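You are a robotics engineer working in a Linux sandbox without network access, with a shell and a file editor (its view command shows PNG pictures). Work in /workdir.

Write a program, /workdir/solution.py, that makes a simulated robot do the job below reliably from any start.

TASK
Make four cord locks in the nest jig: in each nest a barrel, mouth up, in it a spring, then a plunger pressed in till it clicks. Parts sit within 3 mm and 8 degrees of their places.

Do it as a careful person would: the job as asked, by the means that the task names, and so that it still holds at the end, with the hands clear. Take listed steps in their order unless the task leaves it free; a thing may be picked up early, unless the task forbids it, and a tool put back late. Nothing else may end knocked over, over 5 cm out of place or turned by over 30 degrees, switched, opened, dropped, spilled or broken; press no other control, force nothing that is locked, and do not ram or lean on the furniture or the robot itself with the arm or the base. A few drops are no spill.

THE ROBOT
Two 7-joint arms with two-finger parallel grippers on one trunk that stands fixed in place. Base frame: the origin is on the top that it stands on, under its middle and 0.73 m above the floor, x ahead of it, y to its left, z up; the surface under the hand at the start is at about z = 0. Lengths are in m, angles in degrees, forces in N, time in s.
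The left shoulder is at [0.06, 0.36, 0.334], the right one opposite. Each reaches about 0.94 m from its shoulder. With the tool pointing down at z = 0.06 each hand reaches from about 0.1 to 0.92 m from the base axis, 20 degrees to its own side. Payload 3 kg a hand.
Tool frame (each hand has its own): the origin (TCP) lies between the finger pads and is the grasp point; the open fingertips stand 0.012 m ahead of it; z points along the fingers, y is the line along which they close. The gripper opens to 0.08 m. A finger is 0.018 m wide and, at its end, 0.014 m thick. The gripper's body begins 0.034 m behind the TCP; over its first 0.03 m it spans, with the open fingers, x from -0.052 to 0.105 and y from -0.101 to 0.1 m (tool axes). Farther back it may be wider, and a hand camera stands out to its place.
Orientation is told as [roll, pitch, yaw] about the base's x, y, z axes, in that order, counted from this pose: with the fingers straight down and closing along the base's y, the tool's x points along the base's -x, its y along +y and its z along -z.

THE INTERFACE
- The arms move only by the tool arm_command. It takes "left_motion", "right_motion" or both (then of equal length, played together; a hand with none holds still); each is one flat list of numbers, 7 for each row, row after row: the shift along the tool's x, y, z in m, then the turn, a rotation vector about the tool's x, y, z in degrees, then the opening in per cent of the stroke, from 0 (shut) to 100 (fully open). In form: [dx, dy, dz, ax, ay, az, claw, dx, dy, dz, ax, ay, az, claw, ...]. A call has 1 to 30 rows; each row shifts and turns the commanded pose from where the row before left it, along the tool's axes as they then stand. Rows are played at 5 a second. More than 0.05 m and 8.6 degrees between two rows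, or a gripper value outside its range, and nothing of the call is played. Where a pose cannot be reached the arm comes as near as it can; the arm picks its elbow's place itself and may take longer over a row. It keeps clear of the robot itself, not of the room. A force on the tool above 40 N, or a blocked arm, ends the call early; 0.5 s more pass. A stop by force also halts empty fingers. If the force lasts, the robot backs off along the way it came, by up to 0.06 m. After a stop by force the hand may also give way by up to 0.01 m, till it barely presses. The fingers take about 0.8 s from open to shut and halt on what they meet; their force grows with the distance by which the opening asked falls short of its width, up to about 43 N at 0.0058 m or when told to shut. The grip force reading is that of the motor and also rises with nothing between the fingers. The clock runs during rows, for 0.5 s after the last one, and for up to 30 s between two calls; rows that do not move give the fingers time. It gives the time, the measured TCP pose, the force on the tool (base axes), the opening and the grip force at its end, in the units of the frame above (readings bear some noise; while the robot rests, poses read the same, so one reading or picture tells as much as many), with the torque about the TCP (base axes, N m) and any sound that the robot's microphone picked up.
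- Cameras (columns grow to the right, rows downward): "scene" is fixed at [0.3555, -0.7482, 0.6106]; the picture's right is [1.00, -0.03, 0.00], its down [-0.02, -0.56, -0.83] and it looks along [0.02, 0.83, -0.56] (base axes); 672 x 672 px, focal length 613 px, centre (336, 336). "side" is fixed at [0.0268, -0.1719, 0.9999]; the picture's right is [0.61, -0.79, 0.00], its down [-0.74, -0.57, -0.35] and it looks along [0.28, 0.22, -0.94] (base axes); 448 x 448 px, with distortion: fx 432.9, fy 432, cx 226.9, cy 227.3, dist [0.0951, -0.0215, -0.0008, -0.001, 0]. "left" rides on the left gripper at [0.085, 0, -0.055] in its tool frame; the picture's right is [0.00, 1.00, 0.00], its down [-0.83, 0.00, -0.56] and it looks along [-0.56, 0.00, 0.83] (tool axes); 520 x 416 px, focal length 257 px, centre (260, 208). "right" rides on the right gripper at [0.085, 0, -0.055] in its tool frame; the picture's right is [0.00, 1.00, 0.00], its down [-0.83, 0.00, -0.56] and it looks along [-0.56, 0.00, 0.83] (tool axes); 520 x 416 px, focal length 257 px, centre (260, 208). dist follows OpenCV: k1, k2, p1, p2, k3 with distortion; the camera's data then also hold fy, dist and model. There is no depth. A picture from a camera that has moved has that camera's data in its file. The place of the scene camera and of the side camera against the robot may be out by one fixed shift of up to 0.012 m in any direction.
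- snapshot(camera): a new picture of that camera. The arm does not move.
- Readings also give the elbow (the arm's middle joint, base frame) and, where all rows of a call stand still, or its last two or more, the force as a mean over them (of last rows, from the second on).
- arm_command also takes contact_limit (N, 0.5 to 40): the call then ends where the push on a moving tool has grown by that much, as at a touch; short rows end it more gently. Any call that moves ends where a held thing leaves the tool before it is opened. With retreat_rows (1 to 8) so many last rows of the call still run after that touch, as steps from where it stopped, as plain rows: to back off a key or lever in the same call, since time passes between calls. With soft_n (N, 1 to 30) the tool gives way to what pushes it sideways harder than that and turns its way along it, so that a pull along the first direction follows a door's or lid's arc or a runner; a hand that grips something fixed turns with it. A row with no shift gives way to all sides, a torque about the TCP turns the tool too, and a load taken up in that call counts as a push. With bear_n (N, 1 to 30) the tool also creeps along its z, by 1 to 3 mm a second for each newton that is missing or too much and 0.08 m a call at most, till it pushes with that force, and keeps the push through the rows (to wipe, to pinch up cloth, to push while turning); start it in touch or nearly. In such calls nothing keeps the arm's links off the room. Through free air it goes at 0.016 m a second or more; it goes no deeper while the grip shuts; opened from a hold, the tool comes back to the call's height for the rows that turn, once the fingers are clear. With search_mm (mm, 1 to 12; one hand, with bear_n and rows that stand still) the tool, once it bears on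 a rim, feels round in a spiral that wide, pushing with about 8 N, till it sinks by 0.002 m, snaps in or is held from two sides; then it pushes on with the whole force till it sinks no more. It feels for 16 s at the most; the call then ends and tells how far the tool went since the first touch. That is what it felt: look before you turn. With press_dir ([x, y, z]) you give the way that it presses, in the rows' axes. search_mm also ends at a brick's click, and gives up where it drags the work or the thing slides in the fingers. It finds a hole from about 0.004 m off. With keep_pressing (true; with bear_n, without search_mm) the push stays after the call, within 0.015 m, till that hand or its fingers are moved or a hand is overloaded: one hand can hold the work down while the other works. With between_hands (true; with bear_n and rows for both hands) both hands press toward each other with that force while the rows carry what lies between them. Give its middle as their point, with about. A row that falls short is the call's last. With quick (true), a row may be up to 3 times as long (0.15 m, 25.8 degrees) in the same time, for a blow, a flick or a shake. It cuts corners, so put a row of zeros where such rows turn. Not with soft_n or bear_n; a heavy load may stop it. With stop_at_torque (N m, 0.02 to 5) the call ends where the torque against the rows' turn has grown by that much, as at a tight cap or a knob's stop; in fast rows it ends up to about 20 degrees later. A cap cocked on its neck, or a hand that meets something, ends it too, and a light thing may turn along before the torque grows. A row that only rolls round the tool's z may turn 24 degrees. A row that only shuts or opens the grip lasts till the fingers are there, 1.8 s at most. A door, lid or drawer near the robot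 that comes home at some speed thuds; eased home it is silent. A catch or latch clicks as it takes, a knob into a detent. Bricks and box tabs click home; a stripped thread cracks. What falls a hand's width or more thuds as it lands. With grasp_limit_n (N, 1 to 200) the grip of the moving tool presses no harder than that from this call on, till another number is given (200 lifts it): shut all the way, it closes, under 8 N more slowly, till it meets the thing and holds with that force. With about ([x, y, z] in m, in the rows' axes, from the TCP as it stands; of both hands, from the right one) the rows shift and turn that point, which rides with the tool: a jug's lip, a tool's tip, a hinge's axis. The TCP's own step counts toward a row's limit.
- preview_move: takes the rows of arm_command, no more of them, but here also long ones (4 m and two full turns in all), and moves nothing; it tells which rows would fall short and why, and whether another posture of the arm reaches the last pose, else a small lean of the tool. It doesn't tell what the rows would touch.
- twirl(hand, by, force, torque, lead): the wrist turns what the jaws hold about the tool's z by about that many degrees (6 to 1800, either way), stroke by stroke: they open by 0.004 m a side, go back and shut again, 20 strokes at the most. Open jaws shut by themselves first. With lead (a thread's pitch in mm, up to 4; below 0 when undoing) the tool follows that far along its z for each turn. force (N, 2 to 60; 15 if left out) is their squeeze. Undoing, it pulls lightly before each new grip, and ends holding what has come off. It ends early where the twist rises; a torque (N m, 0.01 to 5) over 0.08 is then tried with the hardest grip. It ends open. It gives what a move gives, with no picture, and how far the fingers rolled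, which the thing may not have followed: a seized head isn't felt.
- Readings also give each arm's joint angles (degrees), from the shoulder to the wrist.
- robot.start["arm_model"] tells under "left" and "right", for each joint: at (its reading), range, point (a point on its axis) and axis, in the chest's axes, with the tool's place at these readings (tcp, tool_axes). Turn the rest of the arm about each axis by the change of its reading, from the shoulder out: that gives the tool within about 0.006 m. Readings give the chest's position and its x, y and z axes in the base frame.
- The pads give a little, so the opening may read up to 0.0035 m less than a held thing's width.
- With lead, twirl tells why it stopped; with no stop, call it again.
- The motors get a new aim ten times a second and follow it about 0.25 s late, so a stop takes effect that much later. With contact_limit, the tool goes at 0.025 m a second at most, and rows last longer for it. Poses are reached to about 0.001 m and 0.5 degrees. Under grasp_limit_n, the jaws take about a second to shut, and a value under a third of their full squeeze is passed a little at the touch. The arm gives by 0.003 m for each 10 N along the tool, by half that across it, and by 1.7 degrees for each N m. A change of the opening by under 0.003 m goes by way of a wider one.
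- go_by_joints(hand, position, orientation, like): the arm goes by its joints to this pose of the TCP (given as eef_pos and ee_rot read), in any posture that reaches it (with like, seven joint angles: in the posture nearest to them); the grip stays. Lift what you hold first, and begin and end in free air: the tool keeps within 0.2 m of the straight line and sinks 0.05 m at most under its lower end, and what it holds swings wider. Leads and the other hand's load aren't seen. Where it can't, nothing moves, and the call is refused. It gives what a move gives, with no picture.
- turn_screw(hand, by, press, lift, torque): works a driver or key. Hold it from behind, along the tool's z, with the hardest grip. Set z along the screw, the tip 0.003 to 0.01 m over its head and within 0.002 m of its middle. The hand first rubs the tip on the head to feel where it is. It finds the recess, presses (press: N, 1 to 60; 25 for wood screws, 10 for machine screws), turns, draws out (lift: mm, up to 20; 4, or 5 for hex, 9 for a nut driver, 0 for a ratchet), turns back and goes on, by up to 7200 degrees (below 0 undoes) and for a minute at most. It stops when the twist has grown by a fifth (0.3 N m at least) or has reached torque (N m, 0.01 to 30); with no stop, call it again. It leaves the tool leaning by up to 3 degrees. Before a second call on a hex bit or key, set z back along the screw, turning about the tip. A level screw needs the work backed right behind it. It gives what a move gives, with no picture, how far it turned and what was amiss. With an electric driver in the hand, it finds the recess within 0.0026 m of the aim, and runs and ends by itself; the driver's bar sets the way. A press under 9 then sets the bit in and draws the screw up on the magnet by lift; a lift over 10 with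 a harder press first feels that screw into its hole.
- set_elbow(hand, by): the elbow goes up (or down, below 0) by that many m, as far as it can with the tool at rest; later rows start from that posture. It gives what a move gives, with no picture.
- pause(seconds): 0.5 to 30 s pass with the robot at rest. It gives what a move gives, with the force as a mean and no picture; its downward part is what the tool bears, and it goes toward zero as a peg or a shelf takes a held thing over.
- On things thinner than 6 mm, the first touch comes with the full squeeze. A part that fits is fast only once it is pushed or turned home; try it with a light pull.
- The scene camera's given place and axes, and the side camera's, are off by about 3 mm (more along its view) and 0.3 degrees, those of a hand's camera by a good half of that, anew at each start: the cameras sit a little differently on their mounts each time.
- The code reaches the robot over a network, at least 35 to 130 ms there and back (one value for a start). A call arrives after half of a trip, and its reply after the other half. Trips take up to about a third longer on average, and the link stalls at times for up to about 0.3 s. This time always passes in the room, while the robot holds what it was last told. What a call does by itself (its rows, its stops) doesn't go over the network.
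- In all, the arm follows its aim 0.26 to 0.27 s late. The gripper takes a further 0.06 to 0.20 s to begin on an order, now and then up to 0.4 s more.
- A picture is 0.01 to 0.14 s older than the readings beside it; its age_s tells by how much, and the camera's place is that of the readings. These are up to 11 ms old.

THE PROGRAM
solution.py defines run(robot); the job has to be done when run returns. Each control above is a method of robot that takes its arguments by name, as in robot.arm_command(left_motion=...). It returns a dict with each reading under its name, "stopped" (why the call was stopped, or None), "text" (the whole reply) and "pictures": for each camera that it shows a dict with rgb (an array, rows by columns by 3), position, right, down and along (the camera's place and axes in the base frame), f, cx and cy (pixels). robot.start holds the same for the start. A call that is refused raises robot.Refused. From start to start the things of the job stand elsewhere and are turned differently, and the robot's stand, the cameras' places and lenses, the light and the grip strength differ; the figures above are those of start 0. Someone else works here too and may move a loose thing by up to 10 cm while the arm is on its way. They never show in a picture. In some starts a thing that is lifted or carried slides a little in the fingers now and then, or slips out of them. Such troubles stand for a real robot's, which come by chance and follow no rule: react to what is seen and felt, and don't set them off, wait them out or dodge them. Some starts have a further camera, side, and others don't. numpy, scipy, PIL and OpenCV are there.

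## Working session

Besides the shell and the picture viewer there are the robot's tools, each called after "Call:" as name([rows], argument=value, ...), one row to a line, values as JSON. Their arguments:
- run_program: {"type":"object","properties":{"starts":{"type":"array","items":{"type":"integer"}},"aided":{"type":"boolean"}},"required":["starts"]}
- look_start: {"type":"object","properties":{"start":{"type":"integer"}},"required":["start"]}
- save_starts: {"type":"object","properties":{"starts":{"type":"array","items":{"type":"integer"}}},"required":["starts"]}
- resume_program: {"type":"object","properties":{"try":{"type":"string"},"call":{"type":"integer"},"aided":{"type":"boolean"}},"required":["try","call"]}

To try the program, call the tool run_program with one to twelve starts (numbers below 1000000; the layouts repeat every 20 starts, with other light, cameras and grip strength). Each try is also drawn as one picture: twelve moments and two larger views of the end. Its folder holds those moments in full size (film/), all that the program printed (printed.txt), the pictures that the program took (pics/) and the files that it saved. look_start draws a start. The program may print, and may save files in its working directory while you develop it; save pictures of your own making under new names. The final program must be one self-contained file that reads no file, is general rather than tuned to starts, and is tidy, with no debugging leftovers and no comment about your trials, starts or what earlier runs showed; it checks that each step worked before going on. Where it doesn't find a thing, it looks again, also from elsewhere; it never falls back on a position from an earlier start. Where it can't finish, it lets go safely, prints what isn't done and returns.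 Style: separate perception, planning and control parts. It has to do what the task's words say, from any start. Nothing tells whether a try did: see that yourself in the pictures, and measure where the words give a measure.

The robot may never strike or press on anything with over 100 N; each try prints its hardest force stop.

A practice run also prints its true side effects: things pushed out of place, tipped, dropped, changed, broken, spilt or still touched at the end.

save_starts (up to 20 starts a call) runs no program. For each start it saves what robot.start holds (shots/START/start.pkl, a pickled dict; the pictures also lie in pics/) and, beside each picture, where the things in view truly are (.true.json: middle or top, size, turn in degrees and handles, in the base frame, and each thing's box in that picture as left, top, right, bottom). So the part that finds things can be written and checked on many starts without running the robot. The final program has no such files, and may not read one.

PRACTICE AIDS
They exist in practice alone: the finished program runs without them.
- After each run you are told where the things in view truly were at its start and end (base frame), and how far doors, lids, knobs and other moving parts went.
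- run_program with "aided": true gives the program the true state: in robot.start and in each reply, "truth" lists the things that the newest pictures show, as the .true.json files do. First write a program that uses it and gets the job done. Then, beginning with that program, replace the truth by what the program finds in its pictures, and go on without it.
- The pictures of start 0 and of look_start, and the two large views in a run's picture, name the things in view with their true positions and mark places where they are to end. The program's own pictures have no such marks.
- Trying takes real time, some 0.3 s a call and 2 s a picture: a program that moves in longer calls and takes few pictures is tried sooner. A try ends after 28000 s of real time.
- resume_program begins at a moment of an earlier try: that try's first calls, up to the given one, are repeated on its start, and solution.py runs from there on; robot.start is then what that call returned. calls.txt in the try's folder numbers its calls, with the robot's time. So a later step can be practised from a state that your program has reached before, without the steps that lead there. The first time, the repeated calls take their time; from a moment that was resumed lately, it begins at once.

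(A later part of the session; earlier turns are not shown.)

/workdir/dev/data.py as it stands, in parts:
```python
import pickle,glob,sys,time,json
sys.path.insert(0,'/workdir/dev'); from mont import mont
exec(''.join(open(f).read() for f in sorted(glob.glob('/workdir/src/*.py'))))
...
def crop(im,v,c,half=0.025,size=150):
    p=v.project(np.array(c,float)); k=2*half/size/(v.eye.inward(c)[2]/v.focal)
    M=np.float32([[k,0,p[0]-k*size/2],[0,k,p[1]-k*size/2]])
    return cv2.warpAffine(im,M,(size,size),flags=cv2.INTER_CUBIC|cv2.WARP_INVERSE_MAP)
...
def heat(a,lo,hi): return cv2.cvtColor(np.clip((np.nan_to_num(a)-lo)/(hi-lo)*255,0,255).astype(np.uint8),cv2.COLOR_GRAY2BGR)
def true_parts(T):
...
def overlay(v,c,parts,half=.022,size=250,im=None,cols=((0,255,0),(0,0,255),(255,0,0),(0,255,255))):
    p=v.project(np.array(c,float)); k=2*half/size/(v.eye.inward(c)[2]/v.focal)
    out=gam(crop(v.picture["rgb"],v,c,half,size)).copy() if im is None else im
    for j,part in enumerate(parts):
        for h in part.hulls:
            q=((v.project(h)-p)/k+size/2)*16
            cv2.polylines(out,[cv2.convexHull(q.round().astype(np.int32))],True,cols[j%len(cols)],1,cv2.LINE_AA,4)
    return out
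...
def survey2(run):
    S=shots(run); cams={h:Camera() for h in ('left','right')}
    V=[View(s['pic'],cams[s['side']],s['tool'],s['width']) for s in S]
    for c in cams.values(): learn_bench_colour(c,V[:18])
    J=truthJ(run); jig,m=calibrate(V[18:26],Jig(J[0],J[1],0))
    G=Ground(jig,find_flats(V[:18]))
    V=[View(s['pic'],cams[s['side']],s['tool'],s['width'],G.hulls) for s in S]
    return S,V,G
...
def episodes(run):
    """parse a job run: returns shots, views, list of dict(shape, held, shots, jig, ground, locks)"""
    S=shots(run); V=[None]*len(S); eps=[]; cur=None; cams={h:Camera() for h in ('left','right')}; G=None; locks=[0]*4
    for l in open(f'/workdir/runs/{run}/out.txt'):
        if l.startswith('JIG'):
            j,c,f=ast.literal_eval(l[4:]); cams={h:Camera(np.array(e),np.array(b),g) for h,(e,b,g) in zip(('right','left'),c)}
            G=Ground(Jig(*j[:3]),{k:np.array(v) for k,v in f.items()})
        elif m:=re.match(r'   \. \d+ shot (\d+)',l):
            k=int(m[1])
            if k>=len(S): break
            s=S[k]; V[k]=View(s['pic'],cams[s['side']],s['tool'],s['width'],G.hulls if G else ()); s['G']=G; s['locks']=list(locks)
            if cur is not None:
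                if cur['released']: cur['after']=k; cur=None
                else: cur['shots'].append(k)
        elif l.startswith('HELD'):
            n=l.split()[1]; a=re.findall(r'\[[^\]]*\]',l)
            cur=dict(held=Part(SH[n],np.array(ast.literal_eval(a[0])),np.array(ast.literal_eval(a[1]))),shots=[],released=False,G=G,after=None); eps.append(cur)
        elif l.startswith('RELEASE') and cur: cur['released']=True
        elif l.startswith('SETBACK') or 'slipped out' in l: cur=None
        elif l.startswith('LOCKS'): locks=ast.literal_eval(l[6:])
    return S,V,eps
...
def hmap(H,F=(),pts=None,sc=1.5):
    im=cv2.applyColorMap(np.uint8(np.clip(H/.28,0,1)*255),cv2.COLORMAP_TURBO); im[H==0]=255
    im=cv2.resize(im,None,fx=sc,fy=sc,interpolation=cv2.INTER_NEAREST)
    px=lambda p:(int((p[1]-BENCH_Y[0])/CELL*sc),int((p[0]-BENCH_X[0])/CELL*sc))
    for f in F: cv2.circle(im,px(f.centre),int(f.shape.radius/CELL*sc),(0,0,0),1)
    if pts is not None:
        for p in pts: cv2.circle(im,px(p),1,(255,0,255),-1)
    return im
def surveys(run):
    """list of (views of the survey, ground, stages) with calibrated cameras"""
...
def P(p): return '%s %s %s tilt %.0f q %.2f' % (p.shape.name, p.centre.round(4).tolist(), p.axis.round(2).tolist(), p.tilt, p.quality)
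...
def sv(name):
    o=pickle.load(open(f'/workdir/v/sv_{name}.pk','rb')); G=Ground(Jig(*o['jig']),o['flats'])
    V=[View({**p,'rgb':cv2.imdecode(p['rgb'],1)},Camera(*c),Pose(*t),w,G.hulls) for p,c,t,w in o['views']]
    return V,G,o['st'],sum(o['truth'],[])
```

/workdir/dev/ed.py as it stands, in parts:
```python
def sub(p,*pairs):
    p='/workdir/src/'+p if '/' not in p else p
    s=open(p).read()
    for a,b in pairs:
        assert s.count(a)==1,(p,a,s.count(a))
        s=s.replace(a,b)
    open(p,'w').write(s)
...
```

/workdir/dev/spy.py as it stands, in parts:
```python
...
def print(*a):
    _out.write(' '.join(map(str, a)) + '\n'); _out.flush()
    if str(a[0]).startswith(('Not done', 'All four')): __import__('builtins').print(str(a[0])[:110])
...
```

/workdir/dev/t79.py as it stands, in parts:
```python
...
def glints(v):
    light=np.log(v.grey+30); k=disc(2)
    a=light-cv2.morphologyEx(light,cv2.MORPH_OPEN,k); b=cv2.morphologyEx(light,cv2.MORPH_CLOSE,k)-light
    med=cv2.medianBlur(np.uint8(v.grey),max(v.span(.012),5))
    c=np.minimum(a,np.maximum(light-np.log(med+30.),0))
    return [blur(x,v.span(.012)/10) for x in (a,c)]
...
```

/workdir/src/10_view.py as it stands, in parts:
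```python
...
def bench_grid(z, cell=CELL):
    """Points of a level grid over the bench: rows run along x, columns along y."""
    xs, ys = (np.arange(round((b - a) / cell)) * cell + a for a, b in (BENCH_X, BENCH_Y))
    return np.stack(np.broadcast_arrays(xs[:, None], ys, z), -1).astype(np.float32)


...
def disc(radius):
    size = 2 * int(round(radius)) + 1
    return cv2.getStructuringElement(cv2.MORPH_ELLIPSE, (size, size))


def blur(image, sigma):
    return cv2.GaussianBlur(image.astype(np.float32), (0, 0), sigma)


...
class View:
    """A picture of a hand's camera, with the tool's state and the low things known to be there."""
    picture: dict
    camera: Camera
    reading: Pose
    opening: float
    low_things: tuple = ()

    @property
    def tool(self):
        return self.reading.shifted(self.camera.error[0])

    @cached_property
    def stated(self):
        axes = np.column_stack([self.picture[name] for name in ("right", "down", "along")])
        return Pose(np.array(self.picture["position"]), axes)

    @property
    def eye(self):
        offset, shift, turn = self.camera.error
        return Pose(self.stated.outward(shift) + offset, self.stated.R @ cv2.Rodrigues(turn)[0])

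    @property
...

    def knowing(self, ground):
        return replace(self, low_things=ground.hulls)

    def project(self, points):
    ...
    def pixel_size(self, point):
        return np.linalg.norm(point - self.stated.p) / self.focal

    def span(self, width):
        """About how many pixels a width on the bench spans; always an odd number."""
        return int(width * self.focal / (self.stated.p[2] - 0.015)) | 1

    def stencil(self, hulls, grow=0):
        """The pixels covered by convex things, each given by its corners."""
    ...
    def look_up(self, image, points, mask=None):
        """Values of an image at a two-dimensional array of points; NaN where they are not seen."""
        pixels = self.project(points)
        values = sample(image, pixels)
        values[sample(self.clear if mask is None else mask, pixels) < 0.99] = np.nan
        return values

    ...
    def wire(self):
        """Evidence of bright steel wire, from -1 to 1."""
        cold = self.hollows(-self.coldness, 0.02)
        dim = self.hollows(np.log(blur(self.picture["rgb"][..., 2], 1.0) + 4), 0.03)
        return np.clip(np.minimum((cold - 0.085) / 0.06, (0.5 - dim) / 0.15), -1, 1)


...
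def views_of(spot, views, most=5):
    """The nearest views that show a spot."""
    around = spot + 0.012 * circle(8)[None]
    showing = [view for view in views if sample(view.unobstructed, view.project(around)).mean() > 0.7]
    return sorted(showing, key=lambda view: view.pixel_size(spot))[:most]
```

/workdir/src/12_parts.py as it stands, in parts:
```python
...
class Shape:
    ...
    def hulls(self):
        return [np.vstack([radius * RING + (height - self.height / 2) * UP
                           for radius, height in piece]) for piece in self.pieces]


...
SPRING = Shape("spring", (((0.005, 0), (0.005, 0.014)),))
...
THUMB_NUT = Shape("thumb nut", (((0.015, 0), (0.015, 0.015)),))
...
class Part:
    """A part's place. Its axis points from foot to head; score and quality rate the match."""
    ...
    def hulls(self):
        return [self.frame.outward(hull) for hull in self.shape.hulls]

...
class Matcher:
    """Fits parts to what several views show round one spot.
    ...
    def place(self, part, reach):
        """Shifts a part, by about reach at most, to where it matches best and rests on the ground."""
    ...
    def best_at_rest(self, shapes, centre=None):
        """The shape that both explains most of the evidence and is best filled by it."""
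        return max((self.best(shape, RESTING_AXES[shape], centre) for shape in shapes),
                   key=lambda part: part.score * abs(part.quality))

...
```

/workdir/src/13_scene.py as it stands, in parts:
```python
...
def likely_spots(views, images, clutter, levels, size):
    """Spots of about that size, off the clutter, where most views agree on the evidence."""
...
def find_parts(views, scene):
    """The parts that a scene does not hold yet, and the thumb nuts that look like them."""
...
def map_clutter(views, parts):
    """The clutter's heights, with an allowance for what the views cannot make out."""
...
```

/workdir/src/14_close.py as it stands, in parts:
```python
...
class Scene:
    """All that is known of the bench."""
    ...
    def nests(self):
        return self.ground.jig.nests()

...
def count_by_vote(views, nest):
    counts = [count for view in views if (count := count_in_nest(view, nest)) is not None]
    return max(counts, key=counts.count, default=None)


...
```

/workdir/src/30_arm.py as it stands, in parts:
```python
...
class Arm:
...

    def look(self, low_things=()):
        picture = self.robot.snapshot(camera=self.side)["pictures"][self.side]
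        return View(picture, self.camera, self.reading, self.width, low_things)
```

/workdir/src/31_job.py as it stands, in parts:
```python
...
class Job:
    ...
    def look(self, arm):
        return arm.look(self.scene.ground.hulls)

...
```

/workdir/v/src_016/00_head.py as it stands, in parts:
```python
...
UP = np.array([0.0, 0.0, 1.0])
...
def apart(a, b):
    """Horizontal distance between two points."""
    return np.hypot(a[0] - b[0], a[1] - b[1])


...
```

View /workdir/v/a.png

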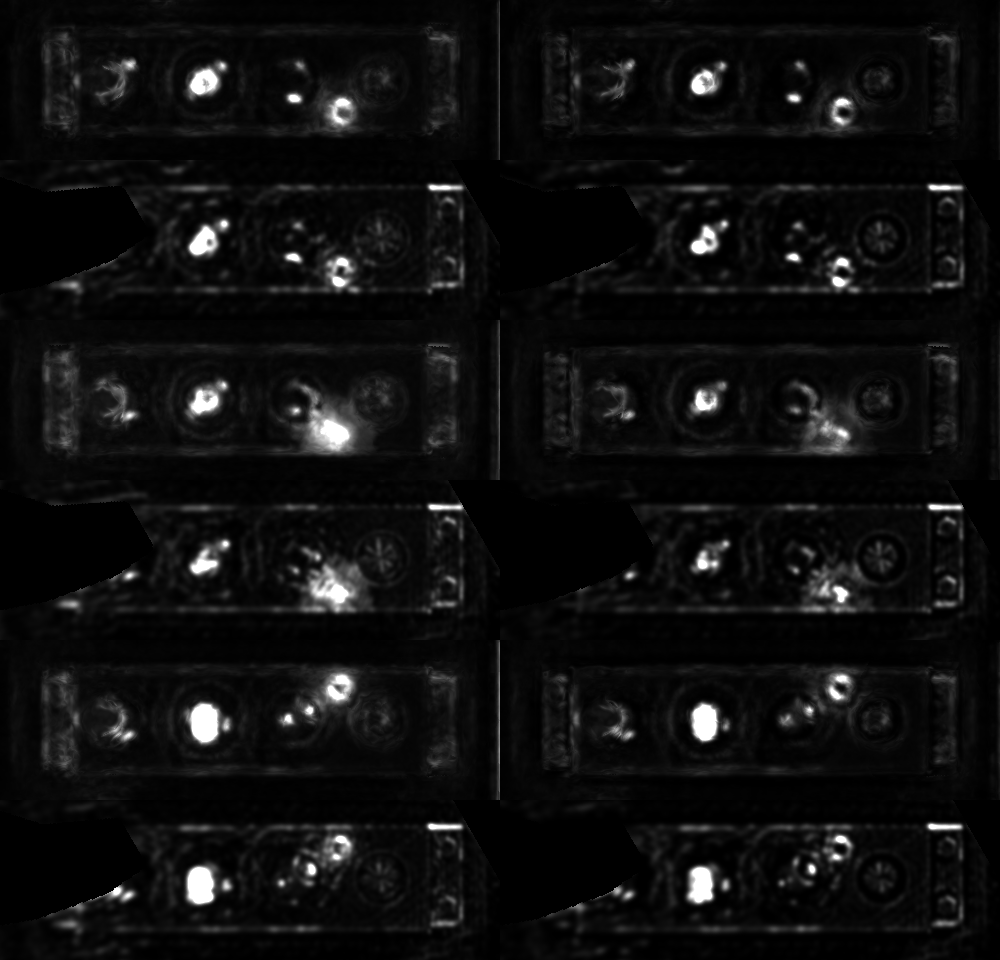

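```bash
cd /workdir && grep -n "low_things\|\.knowing\|ground.hulls" src/*.py; cat > /tmp/e.py <<'E'
import sys; sys.path.insert(0,'/workdir/dev')
from ed import *
sub('10_view.py',("with the tool's state and the low things known to be there.","with the tool's state and the ground, once that is known."),
("    low_things: tuple = ()\n",'    ground: "Ground | None" = None\n'),
("""    def knowing(self, ground):
        return replace(self, low_things=ground.hulls)
""","""    @property
    def low_things(self):
        return self.ground.hulls if self.ground else ()

    def knowing(self, ground):
        return replace(self, ground=ground)
"""),
('''        """Evidence of bright steel wire, from -1 to 1."""
''','''        """Evidence of steel wire, from -1 to 1: its colour, and on the steel jig its glints."""
'''),
("""        return np.clip(np.minimum((cold - 0.085) / 0.06, (0.5 - dim) / 0.15), -1, 1)
""","""        glints = blur(cv2.morphologyEx(np.log(self.grey + 30), cv2.MORPH_TOPHAT, disc(2)),
                      self.span(0.012) / 10)
        return np.where(self.stencil(self.ground.jig.hulls()), (glints - 0.05) / 0.04,
                        np.minimum((cold - 0.085) / 0.06, (0.5 - dim) / 0.15)).clip(-1, 1)
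"""))
sub('30_arm.py',("def look(self, low_things=()):","def look(self, ground=None):"),("self.width, low_things)","self.width, ground)"))
sub('31_job.py',("arm.look(self.scene.ground.hulls)","arm.look(self.scene.ground)"))
E
python3 /tmp/e.py; sed -i 's/G.hulls if G else ()/G/; s/,G\.hulls)/,G)/g' dev/data.py; cd dev; cat > t80.py <<'E'
from data import *
for name in sys.argv[1:]:
    V,G,st,T=sv(name); T=true_parts(T)
    sc=Scene(G,None,[],st); sc.clutter=map_clutter(V[:18],[]); F=find_parts(V,sc)
    print(name,st,[count_by_vote(V[18:],n) for n in sc.nests])
    for f in F:
        t=min(T,key=lambda t:np.linalg.norm(t[1]-f.centre)+.004*(t[0] is not f.shape))
        if f.shape is not THUMB_NUT and (apart(f.centre,sc.nests.mean(0))<.1 or t[2].get('tilt') or apart(t[1],f.centre)>.01): print('   ',P(f),'|',t[0].name[0],t[2]['centre'],t[2].get('tilt'))
E
python3 t80.py 109_1 115_1 119_1 > /tmp/a & python3 t80.py 150_2 104_3 121_3; wait; cat /tmp/a
```

```text
src/10_view.py:69:    low_things: tuple = ()
src/10_view.py:94:        return replace(self, low_things=ground.hulls)
src/10_view.py:150:        cores = distance_to(self.bare | self.stencil(self.low_things)) > self.span(0.03)
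src/13_scene.py:94:        unknown = ~(view.bare | view.stencil([*view.low_things, *hulls], grow=3))
src/30_arm.py:151:    def look(self, low_things=()):
src/30_arm.py:153:        return View(picture, self.camera, self.reading, self.width, low_things)
src/31_job.py:44:        return arm.look(self.scene.ground.hulls)
src/31_job.py:88:        self.adopt(ground, [view.knowing(ground) for view in views], [])
src/31_job.py:95:        views = [view.knowing(ground) for view in views + close]
150_2 [0, 2, 0, 0] [3, 2, 0, 0]
    barrel [0.1933, 0.0739, 0.0127] [0.71, -0.71, 0.0] tilt 90 q 1.47 | b [0.192, 0.075, 0.012] 90
    barrel [0.3061, -0.0673, 0.0196] [-0.0, -0.0, -1.0] tilt 180 q 0.82 | b [0.305, -0.067, 0.02] 0
    barrel [0.3059, 0.0224, 0.0221] [0.71, 0.71, 0.0] tilt 90 q 0.74 | b [0.305, 0.023, 0.021] 90
    plunger [0.2365, -0.0632, 0.0095] [0.0, 0.0, 1.0] tilt 0 q 1.65 | p [0.235, -0.063, 0.01] 0
    spring [0.2889, 0.0436, 0.024] [0.0, 0.0, 1.0] tilt 0 q 0.46 | s [0.289, 0.044, 0.02] 0
104_3 [1, 2, 0, 0] [1, 2, 0, 0]
    barrel [0.4394, 0.2424, 0.0115] [0.0, 0.0, 1.0] tilt 0 q 1.27 | b [0.439, 0.242, 0.013] 101
    plunger [0.2661, -0.5116, 0.0088] [1.0, 0.0, 0.0] tilt 90 q 0.56 | t [0.265, -0.445, 0.008] 0
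121_3 [0, 2, 0, 0] [0, 2, 0, 0]
    barrel [0.3034, 0.2722, 0.0127] [0.0, 1.0, 0.0] tilt 90 q 1.29 | b [0.303, 0.271, 0.013] 101
    barrel [0.4178, 0.2314, 0.0115] [-0.0, -0.0, -1.0] tilt 180 q 1.49 | b [0.417, 0.231, 0.013] 64
    plunger [0.2565, -0.0848, 0.0095] [0.0, 0.0, 1.0] tilt 0 q 1.70 | p [0.257, -0.085, 0.01] 0
    spring [0.288, -0.0551, 0.024] [0.0, 0.0, 1.0] tilt 0 q 0.45 | s [0.288, -0.056, 0.027] None
109_1 [0, 2, 0, 0] [3, 2, 0, 0]
    barrel [0.358, 0.0615, 0.0127] [-0.71, -0.71, 0.0] tilt 90 q 1.40 | b [0.359, 0.062, 0.012] 90
    barrel [0.2541, -0.0668, 0.0201] [-0.0, -0.0, -1.0] tilt 180 q 0.79 | b [0.255, -0.068, 0.02] 0
    barrel [0.2526, 0.0226, 0.0196] [-0.0, -0.0, -1.0] tilt 180 q 0.68 | b [0.254, 0.022, 0.021] 117
    plunger [0.1838, -0.0369, 0.0095] [0.0, 0.0, 1.0] tilt 0 q 1.58 | p [0.185, -0.037, 0.01] 0
    spring [0.2698, 0.0456, 0.024] [0.0, 0.0, 1.0] tilt 0 q 0.36 | s [0.271, 0.045, 0.027] None
115_1 [3, 2, 0, 0] [3, 2, 0, 0]
    barrel [0.2209, 0.0984, 0.0127] [0.0, 1.0, 0.0] tilt 90 q 1.50 | b [0.221, 0.099, 0.012] 90
    plunger [0.3077, 0.0225, 0.0236] [-0.0, -0.0, -1.0] tilt 180 q 1.20 | b [0.304, 0.023, 0.021] 59
    spring [0.3209, 0.0422, 0.022] [0.71, 0.71, 0.0] tilt 90 q 0.82 | s [0.32, 0.039, 0.022] 90
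119_1 [0, 0, 0, 0] [3, 0, 2, 0]
    barrel [0.3035, 0.0216, 0.0199] [0.0, 0.0, 1.0] tilt 0 q 0.92 | b [0.304, 0.022, 0.021] 49
    barrel [0.306, -0.0686, 0.0209] [-0.0, -0.0, -1.0] tilt 180 q 0.88 | b [0.305, -0.068, 0.02] 0
    barrel [0.4485, 0.3396, 0.0115] [0.0, 0.0, 1.0] tilt 0 q 1.44 | b [0.448, 0.341, 0.012] 90
    spring [0.3065, -0.0233, 0.017] [0.0, 1.0, 0.0] tilt 90 q 0.76 | b [0.305, -0.022, 0.02] 0
    spring [0.2891, 0.0439, 0.024] [0.0, 0.0, 1.0] tilt 0 q 0.41 | s [0.289, 0.044, 0.027] None
```

```bash
cd /workdir/dev && cat > t81.py <<'E'
from data import *
V,G,st,T=sv('150_2'); c=np.array([.134,.176,.005])
sc=Scene(G,None,[],st); sc.clutter=map_clutter(V[:18],[])
print([ (i,round(v.pixel_size(c)*1e3,1),round(float(v.look_up(blur(v.wire,1.5),c[None,None],v.clear)[0,0]),2),round(float(v.look_up(v.unobstructed,c[None,None])[0,0]),2)) for i,v in enumerate(V) if np.isfinite(v.look_up(v.grey,c[None,None])[0,0])])
print([s for s in likely_spots(V,[v.wire for v in V],sc.clutter,(0.007, 0.014, 0.021), 0.004) if apart(s,c)<.03])
print(P(Matcher(views_of(c,V),c,G).best_at_rest([SPRING])))
g=bench_grid(.007); n=sum(np.isfinite(v.look_up(v.grey,g,v.unobstructed))&(np.linalg.norm(g-v.eye.p,axis=2)/v.focal<.0022) for v in V)
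cv2.imwrite('/workdir/v/a.png',np.hstack([hmap(sc.clutter,[Part(SPRING,c,UP)],sc=.8),cv2.resize(heat(n,0,8),None,fx=.8,fy=.8)]))
E
python3 t81.py | sed 's/np.float..(\([0-9.]*\))/\1/g'; grep -n "def survey_stances" -B12 -A14 ../src/22_plan.py
```

```text
[(1, 3.0, -0.33, 1.0), (4, 1.5, 0.81, 1.0), (10, 2.5, -0.41, 1.0), (11, 2.5, -0.83, 1.0), (13, 1.4, 0.53, 1.0), (14, 1.3, 0.47, 1.0), (16, 1.8, 0.59, 1.0), (21, 1.3, 0.87, 1.0), (25, 1.3, 0.77, 1.0)]
[array([0.136, 0.174, 0.007])]
spring [0.1365, 0.1735, 0.005] [-0.71, 0.71, 0.0] tilt 90 q 0.04
36-
37-
38-def own_side_stance(kinematics, x, y, z, yaw, lean):
39-    """A stance high over the bench; y counts toward the arm's own side."""
40-    pose = Pose.leaning([x, y * kinematics.side, z], yaw, lean)
41-    return Stance(pose, kinematics.natural([pose])[0][0])
42-
43-
44-def park_stance(kinematics):
45-    return own_side_stance(kinematics, 0.42, 0.52, 0.36, 0, 0)
46-
47-
48:def survey_stances(kinematics):
49-    """A round of stances from which an arm's camera sees its half of the bench from all sides."""
50-    return [own_side_stance(kinematics, *place) for place in (
51-        (0.54, 0.44, 0.34, 180, 10), (0.54, 0.26, 0.34, 180, 10), (0.54, 0.08, 0.34, 180, 10),
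52-        (0.46, 0.08, 0.32, 0, 20), (0.28, 0.02, 0.23, 0, 30), (0.26, 0.17, 0.23, 0, 30),
53-        (0.46, 0.26, 0.32, 0, 20), (0.34, 0.36, 0.30, 0, 25), (0.46, 0.44, 0.32, 0, 20))]
54-
55-
56-@dataclass
57-class Mishaps:
58-    """The poses, and the swings from one posture to another, that went wrong for an arm lately."""
59-    poses: list = field(default_factory=list)
60-    swings: list = field(default_factory=list)
61-
62-    def distrust(self, pose):
```

View /workdir/v/a.png

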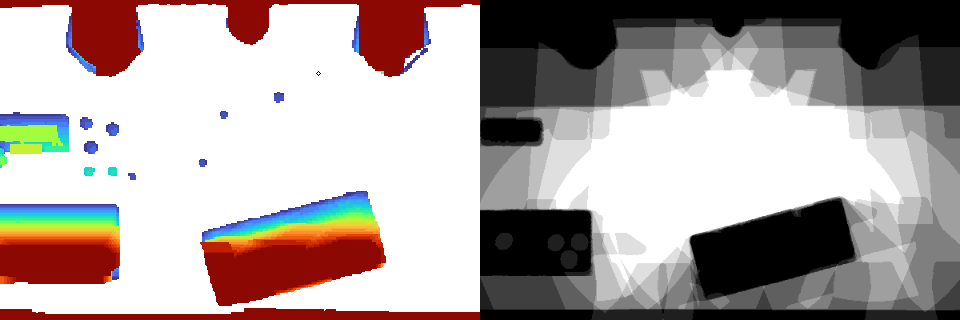

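```bash
cd /workdir/dev && cat > t81.py <<'E'
from data import *
V,G,st,T=sv('150_2'); c=np.array([.136,.174,.005])
print([(t['name'],t['centre'],t.get('yaw')) for t in T if apart(t['centre'],c)<.02][:2])
W=views_of(c,V); p=Matcher(W,c,G).best_at_rest([SPRING]); print([V.index(v) for v in W],P(p))
W=[V[i] for i in (4,10,13,14,16,21,25)]
print([round(Matcher([v],c,G).place(p,.002).quality,2) for v in W])
cv2.imwrite('/workdir/v/a.png',np.vstack([np.hstack([overlay(v,c,[p],size=140) for v in W]),np.hstack([overlay(v,c,[p],size=140,im=crop(heat(v.wire*v.unobstructed,-1,1),v,c,.022,140)) for v in W])]))
E
python3 t81.py | sed 's/np.float..(\([0-9.-]*\))/\1/g'
```

```text
[('short steel spring', [0.134, 0.176, 0.005], -131.0), ('short steel spring', [0.134, 0.176, 0.005], -131.0)]
[25, 21, 14, 13, 4] spring [0.1365, 0.1736, 0.005] [-0.71, 0.71, 0.0] tilt 90 q -0.01
[0.27, -0.61, 0.06, 0.2, 0.05, -0.14, -0.17]
```

View /workdir/v/a.png

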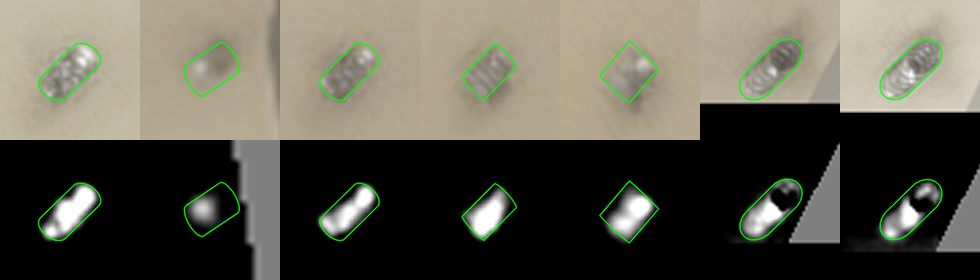

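```bash
cd /workdir/dev && cat > t82.py <<'E'
import data
from data import *
Part.convincing=property(lambda s:s.quality>(-.4 if s.shape is SPRING else .5))
for run in sys.argv[1:]:
    V,G,st,S=surveys(run)[0]; V=V[:26]
    sc=Scene(G,None,[],[0]*4); sc.clutter=map_clutter(V[:18],[]); F=find_parts(V,sc)
    T=true_parts(sum((s['truth'] for s in S[:26]),[])); s=''
    for f in F:
        if min(apart(f.centre,c) for _,c,_ in T)>.01 and f.shape is SPRING: s+=' %s %.2f'%(f.centre.round(3),f.quality)
    print(run[-3:],s,end='; ',flush=True)
E
A=$(ls ../runs | grep 015_); B=$(ls ../runs | grep 016_); (python3 t82.py $A > /tmp/a & python3 t82.py $B >/tmp/b; wait); cat /tmp/a /tmp/b
```

```text
102 ; 104 ; 109 ; 117  [0.28  0.003 0.01 ] -0.33; 120 ; 121 ; 123 ; 126 ; 128 ; 130 ; 132 ; 133  [ 0.313 -0.465  0.005] -0.19; 115 ; 116 ; 119 ; 122 ; 125 ; 127 ; 131 ; 134 ; 137 ; 138 ; 143 ; 150 ; 
```

```bash
cd /workdir && python3 - <<'E'
import glob,numpy as np
Q={}
for f in glob.glob('runs/01[56]_*/out.txt'):
    first=False
    for l in open(f):
        if l.startswith('identify'): n=l.split()[2]; first=True
        if l.startswith('relocate 1') and first: Q.setdefault(n,[]).append(float(l.split()[-1])); first=False
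for n,q in Q.items(): print(n,len(q),np.sort(q)[:16],np.median(q))
E
cat src/21_space.py src/22_plan.py
```

```text
barrel 107 [1.47 1.59 1.61 1.66 1.68 1.68 1.69 1.7  1.7  1.71 1.72 1.72 1.73 1.75
 1.75 1.75] 1.92
spring 105 [0.19 0.26 0.32 0.33 0.37 0.44 0.54 0.55 0.6  0.61 0.62 0.63 0.63 0.65
 0.66 0.67] 0.8
plunger 111 [0.81 0.92 1.44 1.44 1.45 1.46 1.46 1.47 1.47 1.51 1.52 1.54 1.55 1.56
 1.61 1.61] 1.75


# ---- Free space -----------------------------------------------------------------------

def skin(corners, step):
    """Points on the faces of a block with eight corners."""
    block = corners.reshape(2, 2, 2, 3)
    for axis in range(3):
        first, last = np.moveaxis(block, axis, 0)
        count = int(np.linalg.norm(last - first, axis=-1).max() / step) + 2
        block = np.linspace(first, last, count, axis=axis)
    outer = np.ones(block.shape[:3], bool)
    outer[1:-1, 1:-1, 1:-1] = False
    return block[outer]


def finger_points(opening):
    return np.vstack([skin(hull, 0.005 if hull[:, 2].max() > 0 else 0.01)
                      for hull in finger_hulls(opening)])


HAND_CAMERA_SLANT = 34
HAND_CAMERA = Pose(np.array([0.085, 0.0, -0.055]),
                   Rotation.from_euler("y", -HAND_CAMERA_SLANT, degrees=True).as_matrix())
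# The gripper's body, its flange, the block on its side, the last link with its two lugs,
# and the camera with its stalk.
HAND_POINTS = np.vstack([skin(corners, 0.016) for corners in (
    box_corners((-0.02, 0.02), (-0.102, 0.102), (-0.1, -0.034)),
    box_corners((-0.032, 0.032), (-0.04, 0.04), (-0.103, -0.075)),
    box_corners((-0.052, -0.037), (-0.016, 0.016), (-0.08, -0.045)),
    box_corners((-0.044, 0.044), (-0.035, 0.035), (-0.13, -0.103)),
    box_corners((-0.028, 0.028), (-0.09, 0.09), (-0.145, -0.103)),
    box_corners((0.035, 0.08), (-0.004, 0.004), (-0.095, -0.07)),
    HAND_CAMERA.outward(box_corners((-0.012, 0.012), (-0.012, 0.012), (-0.024, 0))))])
LOAD_POINTS = skin(box_corners((-0.012, 0.012), (-0.012, 0.012), (0.012, 0.024)), 0.013)


@dataclass(frozen=True, eq=False)
class Block:
    """A box grown sideways by a radius; a cylinder if the box has no width."""
    frame: Pose
    half_size: tuple
    radius: float

    @staticmethod
    def upright(centre, half_size, radius):
        return Block(Pose(np.array(centre), np.eye(3)), half_size, radius)

    @staticmethod
    def around(part):
        return Block(part.frame, (0, 0, part.shape.height / 2), part.shape.radius)

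    def gaps(self, points):
        x, y, z = np.moveaxis(np.maximum(np.abs(self.frame.inward(points)) - self.half_size, 0), -1, 0)
        return np.hypot(np.maximum(np.hypot(x, y) - self.radius, 0), z)


# The robot's trunk: its foot, its neck, the bracket that juts out, and the pole.
TRUNK = [Block.upright(*sizes) for sizes in (
    ((0, 0, 0), (0, 0, 0.045), 0.052), ((0, 0, 0), (0, 0, 0.105), 0.04),
    ((-0.016, 0, 0.1125), (0.094, 0.025, 0.01), 0.0), ((-0.045, 0, 0.5), (0.05, 0, 0.4), 0.02))]


def pedestal_zones(trim):
    """The room round the arms' pedestals that the robot will not enter."""
    return [Block.upright((0.06, y, 0.105), (0, 0, 0.075), 0.103 - trim / 2) for y in (-0.36, 0.36)]


class Space:
    """Distances from the things that stay put: clutter, fixtures, the back wall and the trunk."""
    LEVELS = np.float32([TRAY_FLOOR, NEST_FLOOR, FLAT_TOP, JIG_TOP, *np.arange(0.025, TALLEST, 0.01)])

    def __init__(self, ground, clutter, trim=0.0):
        """The outlines err outward; in tight places, trim takes that much off them."""
        self.trim, self.body = trim, TRUNK + pedestal_zones(trim)
        trimmed = cv2.erode(clutter, disc(trim / CELL))
        heights = np.maximum(ground.heights, np.where(footprint(0.075 * RING), 0, trimmed))
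        self.reaches = np.dstack([distance_to(heights > below + 1e-4) * CELL
                                  for below in (0, *self.LEVELS[:-1])])
        open_rows = np.flatnonzero((clutter < TALLEST / 2).mean(1) > 0.1)
        self.wall = BENCH_X[0] + CELL * open_rows.max()

    def gaps(self, points):
        sideways = np.maximum(self.reaches[cells_of(points)] - np.float32(CELL / 2), 0)
        above = np.maximum(np.float32(points[..., 2:]) - self.LEVELS, 0)
        clutter = np.sqrt((sideways ** 2 + above ** 2).min(-1))
        return np.min([clutter, self.wall - points[..., 0], *(b.gaps(points) for b in self.body)], 0)


def ball_gaps(points, centres, radii):
    """The distance from each set of points to the nearest of its set of balls."""
    squares = ((points ** 2).sum(-1)[..., None] + (centres ** 2).sum(-1)[..., None, :]
               - 2 * points @ np.swapaxes(centres, -1, -2))
    return (np.sqrt(np.maximum(squares, 0)) - radii).min(-1)


# ---- Postures and routes --------------------------------------------------------------

# Where a slide toward a pose may begin: the height, how far back along a leaning tool, and the cost.
HOVERS = ((0.092, 0.0, 0.0), (0.092, 0.07, 0.2), (0.092, 0.14, 0.4), (0.17, 0.0, 0.3),
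          (0.068, 0.0, 0.6), (0.32, 0.0, 1.0))
FINGER_GAP, HAND_GAP, ARM_GAP = 0.001, 0.004, 0.008
FREE_AIR, SWING_GAP = 0.006, 0.012
VIEW_DISTANCES = (0.155, 0.21, 0.3)
JOINT_WEIGHTS = np.array([1.0, 1.0, 0.7, 0.7, 0.4, 0.4, 0.25])


@dataclass(frozen=True, eq=False)
class Stance:
    """A pose of the tool, with the posture in which the arm takes it."""
    pose: Pose
    posture: np.ndarray


@dataclass(frozen=True, eq=False)
class Reach:
    """A pose of the tool, the stance in free air from which it is reached, and what it costs."""
    pose: Pose
    hover: Stance
    cost: float


def carry(points, p, R):
    """Where points of the tool are, for each of many positions and orientations."""
    return points @ R.transpose(0, 2, 1) + p[:, None]


def joint_travel(a, b):
    return np.linalg.norm((a - b) * JOINT_WEIGHTS, axis=-1)


def own_side_stance(kinematics, x, y, z, yaw, lean):
    """A stance high over the bench; y counts toward the arm's own side."""
    pose = Pose.leaning([x, y * kinematics.side, z], yaw, lean)
    return Stance(pose, kinematics.natural([pose])[0][0])


def park_stance(kinematics):
    return own_side_stance(kinematics, 0.42, 0.52, 0.36, 0, 0)


def survey_stances(kinematics):
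    """A round of stances from which an arm's camera sees its half of the bench from all sides."""
    return [own_side_stance(kinematics, *place) for place in (
        (0.54, 0.44, 0.34, 180, 10), (0.54, 0.26, 0.34, 180, 10), (0.54, 0.08, 0.34, 180, 10),
        (0.46, 0.08, 0.32, 0, 20), (0.28, 0.02, 0.23, 0, 30), (0.26, 0.17, 0.23, 0, 30),
        (0.46, 0.26, 0.32, 0, 20), (0.34, 0.36, 0.30, 0, 25), (0.46, 0.44, 0.32, 0, 20))]


@dataclass
class Mishaps:
    """The poses, and the swings from one posture to another, that went wrong for an arm lately."""
    poses: list = field(default_factory=list)
    swings: list = field(default_factory=list)

    def distrust(self, pose):
        """1 for each time that this pose went wrong, less for poses near it."""
        return sum(np.exp(-np.sum((pose.p - bad.p) ** 2) / 0.03 ** 2 - 2 * np.sum((pose.R - bad.R) ** 2))
                   for bad in self.poses)

    def bars(self, start, end):
        return any(joint_travel(start, a) + joint_travel(end, b) < 0.1 for a, b in self.swings)


class Navigator:
    """Finds postures and routes for one arm while the other is parked."""

    def __init__(self, kinematics, parked, space, parts, mishaps):
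        self.kinematics, self.space, self.parts, self.mishaps = kinematics, space, parts, mishaps
        park = park_stance(parked)
        self.parked_balls = np.vstack([parked.balls(park.posture[None])[0],
                                       park.pose.outward([0, 0, -0.07])])
        self.parked_radii = np.r_[BALL_RADII, 0.115] + 0.015 - 2 * space.trim

    def margins(self, points, gap, scale, skip):
        """How far beyond a gap each set of points stays from everything, and a cost of nearness."""
        gaps, low = self.space.gaps(points), points[..., 2] < 0.08
        gaps[~low] = np.minimum(gaps[~low], ball_gaps(points[~low], self.parked_balls, self.parked_radii))
        parts = [Block.around(part).gaps(points[low]) for part in self.parts if part is not skip]
        gaps[low] = np.min([gaps[low], *parts], 0)
        nearness = np.log1p(np.exp((gap - gaps) / scale).sum(1))
        return (np.minimum(gaps, points[..., 2]) - gap).min(1), 0.3 * nearness

    def hand_margins(self, p, R, tips, skip=None, stride=1):
        tips, hand = (carry(points[::stride], p, R) for points in (tips, HAND_POINTS))
        least, cost = zip(self.margins(tips, FINGER_GAP, 0.004, skip),
                          self.margins(hand, HAND_GAP, 0.008, skip))
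        return np.minimum(*least), sum(cost)

    def arm_margins(self, p, R, postures):
        balls, hand = self.kinematics.balls(postures), carry(HAND_POINTS[::5], p, R)
        own = ball_gaps(hand, balls[:, :FIRST_ELBOW_BALL], BALL_RADII[:FIRST_ELBOW_BALL]).min(1)
        least, cost = self.margins(balls[:, FIRST_UPPER_ARM_BALL:],
                                   BALL_RADII[FIRST_UPPER_ARM_BALL:] + ARM_GAP, 0.012, None)
        return np.minimum(least, own - 2 * ARM_GAP), cost

    def slides(self, p, R, postures, ways, tips, skip):
        """For each pose that can slide its way out into free air: index, final posture and cost."""
        left = np.arange(len(p))
        for share in np.linspace(0, 1, int(np.linalg.norm(ways, axis=1).max() / 0.025) + 2)[1:]:
            at = (p + share * ways)[left], R[left]
            postures, good = self.kinematics.solve(list(map(Pose, *at)), postures, relax=False)
            least, cost = zip(self.hand_margins(*at, tips, skip), self.arm_margins(*at, postures))
            good &= np.minimum(*least) >= (FREE_AIR if share == 1 else 0)
            left, postures, cost = left[good], postures[good], sum(cost)[good]
            if not len(left):
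                break
        return zip(left, postures, cost)

    def reaches(self, poses, opening, skip=None):
        """The ways in which the tool can slide to these poses from a hover in free air."""
        tips = finger_points(opening)
        p, R = np.reshape([a.p for a in poses], (-1, 3)), np.reshape([a.R for a in poses], (-1, 3, 3))
        for stride in (11, 1):
            least, cost = self.hand_margins(p, R, tips, skip, stride)
            p, R, cost = p[least >= 0], R[least >= 0], cost[least >= 0]
            if not len(p):
                return []
        postures, wanting = self.kinematics.natural(list(map(Pose, p, R)))
        least, nearness = self.arm_margins(p, R, postures)
        wanting &= least >= 0
        across = np.maximum(-p[:, 1] * self.kinematics.side - 0.05, 0)
        cost += nearness + self.kinematics.strain(postures)[0] + 10 * across
        found = []
        for height, back, detour in HOVERS:
            p, R, postures, cost, wanting = (x[wanting] for x in (p, R, postures, cost, wanting))
            if not len(p):
                break
            ways = np.maximum(height - p[:, 2:], 0) * UP - back * R[:, :, 2] * [1, 1, 0]
            for i, posture, nearness in self.slides(p, R, postures, ways, tips, skip):
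                pose, hover = Pose(p[i], R[i]), Stance(Pose(p[i] + ways[i], R[i]), posture)
                doubt = max(map(self.mishaps.distrust, (pose, hover.pose)))
                if doubt < 0.9:
                    found.append(Reach(pose, hover, cost[i] + detour + nearness + 8 * doubt))
                wanting[i] = nearness + doubt > 0.4
        return found

    def swing_margins(self, postures, opening):
        _, _, p, R = self.kinematics.chain(postures)
        tips = np.vstack([finger_points(opening)[::3], LOAD_POINTS])
        return np.minimum(self.hand_margins(p, R, tips)[0], self.arm_margins(p, R, postures)[0])

    def can_swing(self, start, end, opening):
        """Whether the straight line between two postures keeps clear of everything."""
        count = int(joint_travel(start.posture, end.posture) / 0.04) + 3
        postures = np.linspace(start.posture, end.posture, count)
        p = self.kinematics.chain(postures)[2]
        if (self.mishaps.bars(start.posture, end.posture)
                or np.linalg.norm(p - np.linspace(p[0], p[-1], count), axis=1).max() > 0.17
                or p[:, 2].min() < min(p[0, 2], p[-1, 2]) - 0.035):
            return False
        least = self.swing_margins(postures, opening)
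        needed = [least[k] - 0.003 + 0.03 * joint_travel(postures, postures[k]) for k in (0, -1)]
        return bool((least >= np.minimum(np.min(needed, 0), SWING_GAP)).all())

    def route(self, start, end, opening):
        """The stances of the shortest clear way, its end included; None if there is none."""
        if self.can_swing(start, end, opening):
            return [end]
        halfway = (start.posture + end.posture) / 2
        _, _, p, R = self.kinematics.chain(halfway[None])
        middle = own_side_stance(self.kinematics, 0.33, 0.05, 0.35, 0, 0)
        poses, seeds = zip(*(
            (Pose(np.r_[s.pose.p[:2] + share * (middle.pose.p - s.pose.p)[:2], max(z, s.pose.p[2])], s.pose.R),
             s.posture)
            for s in (start, Stance(Pose(p[0], R[0]), halfway), end)
            for z, share in ((0.13, 0), (0.22, 0), (0.35, 0), (0.1, 0.3), (0.15, 0.7))))
        postures, good = self.kinematics.solve(poses, np.array(seeds))
        good &= self.swing_margins(postures, opening) > FREE_AIR
        stops = [Stance(poses[i], postures[i]) for i in np.flatnonzero(good)]
        stops += [middle, park_stance(self.kinematics), end]
        ways = [(0.0, [start])]
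        while ways:
            ways.sort(key=lambda way: -way[0] - joint_travel(way[1][-1].posture, end.posture))
            length, way = ways.pop()
            last = way[-1]
            if last is start or (last in stops and self.can_swing(way[-2], last, opening)):
                if last is end:
                    return way[1:]
                stops = [stop for stop in stops if stop is not last]
                ways += [(length + 0.1 + joint_travel(last.posture, stop.posture), way + [stop])
                         for stop in stops]
        return None

    def viewpoints(self, spot, posture, count, slant, taken=(), distances=VIEW_DISTANCES):
        """Reaches from which the camera sees a spot from different sides, at about that slant."""
        options = []
        for distance, lean in sorted(itertools.product(distances, (20, 0, -20)),
                                     key=lambda option: view_cost(*option, slant)):
            aimed_at = HAND_CAMERA.outward(distance * UP)
            poses = [Pose.leaning(spot, yaw, lean) for yaw in range(0, 360, 20)]
            poses = [pose.shifted(-pose.R @ aimed_at) for pose in poses]
            poses = [pose for pose in poses if self.sees(pose.outward(HAND_CAMERA.p), spot)]
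            options += [replace(reach, cost=reach.cost + view_cost(distance, lean, slant))
                        for reach in self.reaches(poses, 0.04)]
            chosen = spread_out(options, spot, posture, count, taken)
            if len(chosen) == count:
                break
        return chosen

    def sees(self, eye, spot):
        return self.space.gaps(np.linspace(eye, spot + 0.02 * unit(eye - spot), 30)).min() > 0.004


def view_cost(distance, lean, slant):
    return 15 * (distance - VIEW_DISTANCES[0]) + abs(HAND_CAMERA_SLANT - lean - slant) / 30


def spread_out(options, spot, posture, count, taken):
    """The cheapest viewpoints, count at most, whose bearings differ from each other's and the taken."""
    def bearing(eye):
        return unit((eye - spot)[:2])

    chosen, eyes = [], list(taken)
    while len(chosen) < count:
        options = [reach for reach in options if all(
            angle_between(bearing(reach.pose.outward(HAND_CAMERA.p)), bearing(eye)) > 55 for eye in eyes)]
        if not options:
            break
        chosen.append(min(options, key=lambda r: r.cost + 0.3 * joint_travel(r.hover.posture, posture)))
        posture = chosen[-1].hover.posture
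        eyes.append(chosen[-1].pose.outward(HAND_CAMERA.p))
    return chosen
```

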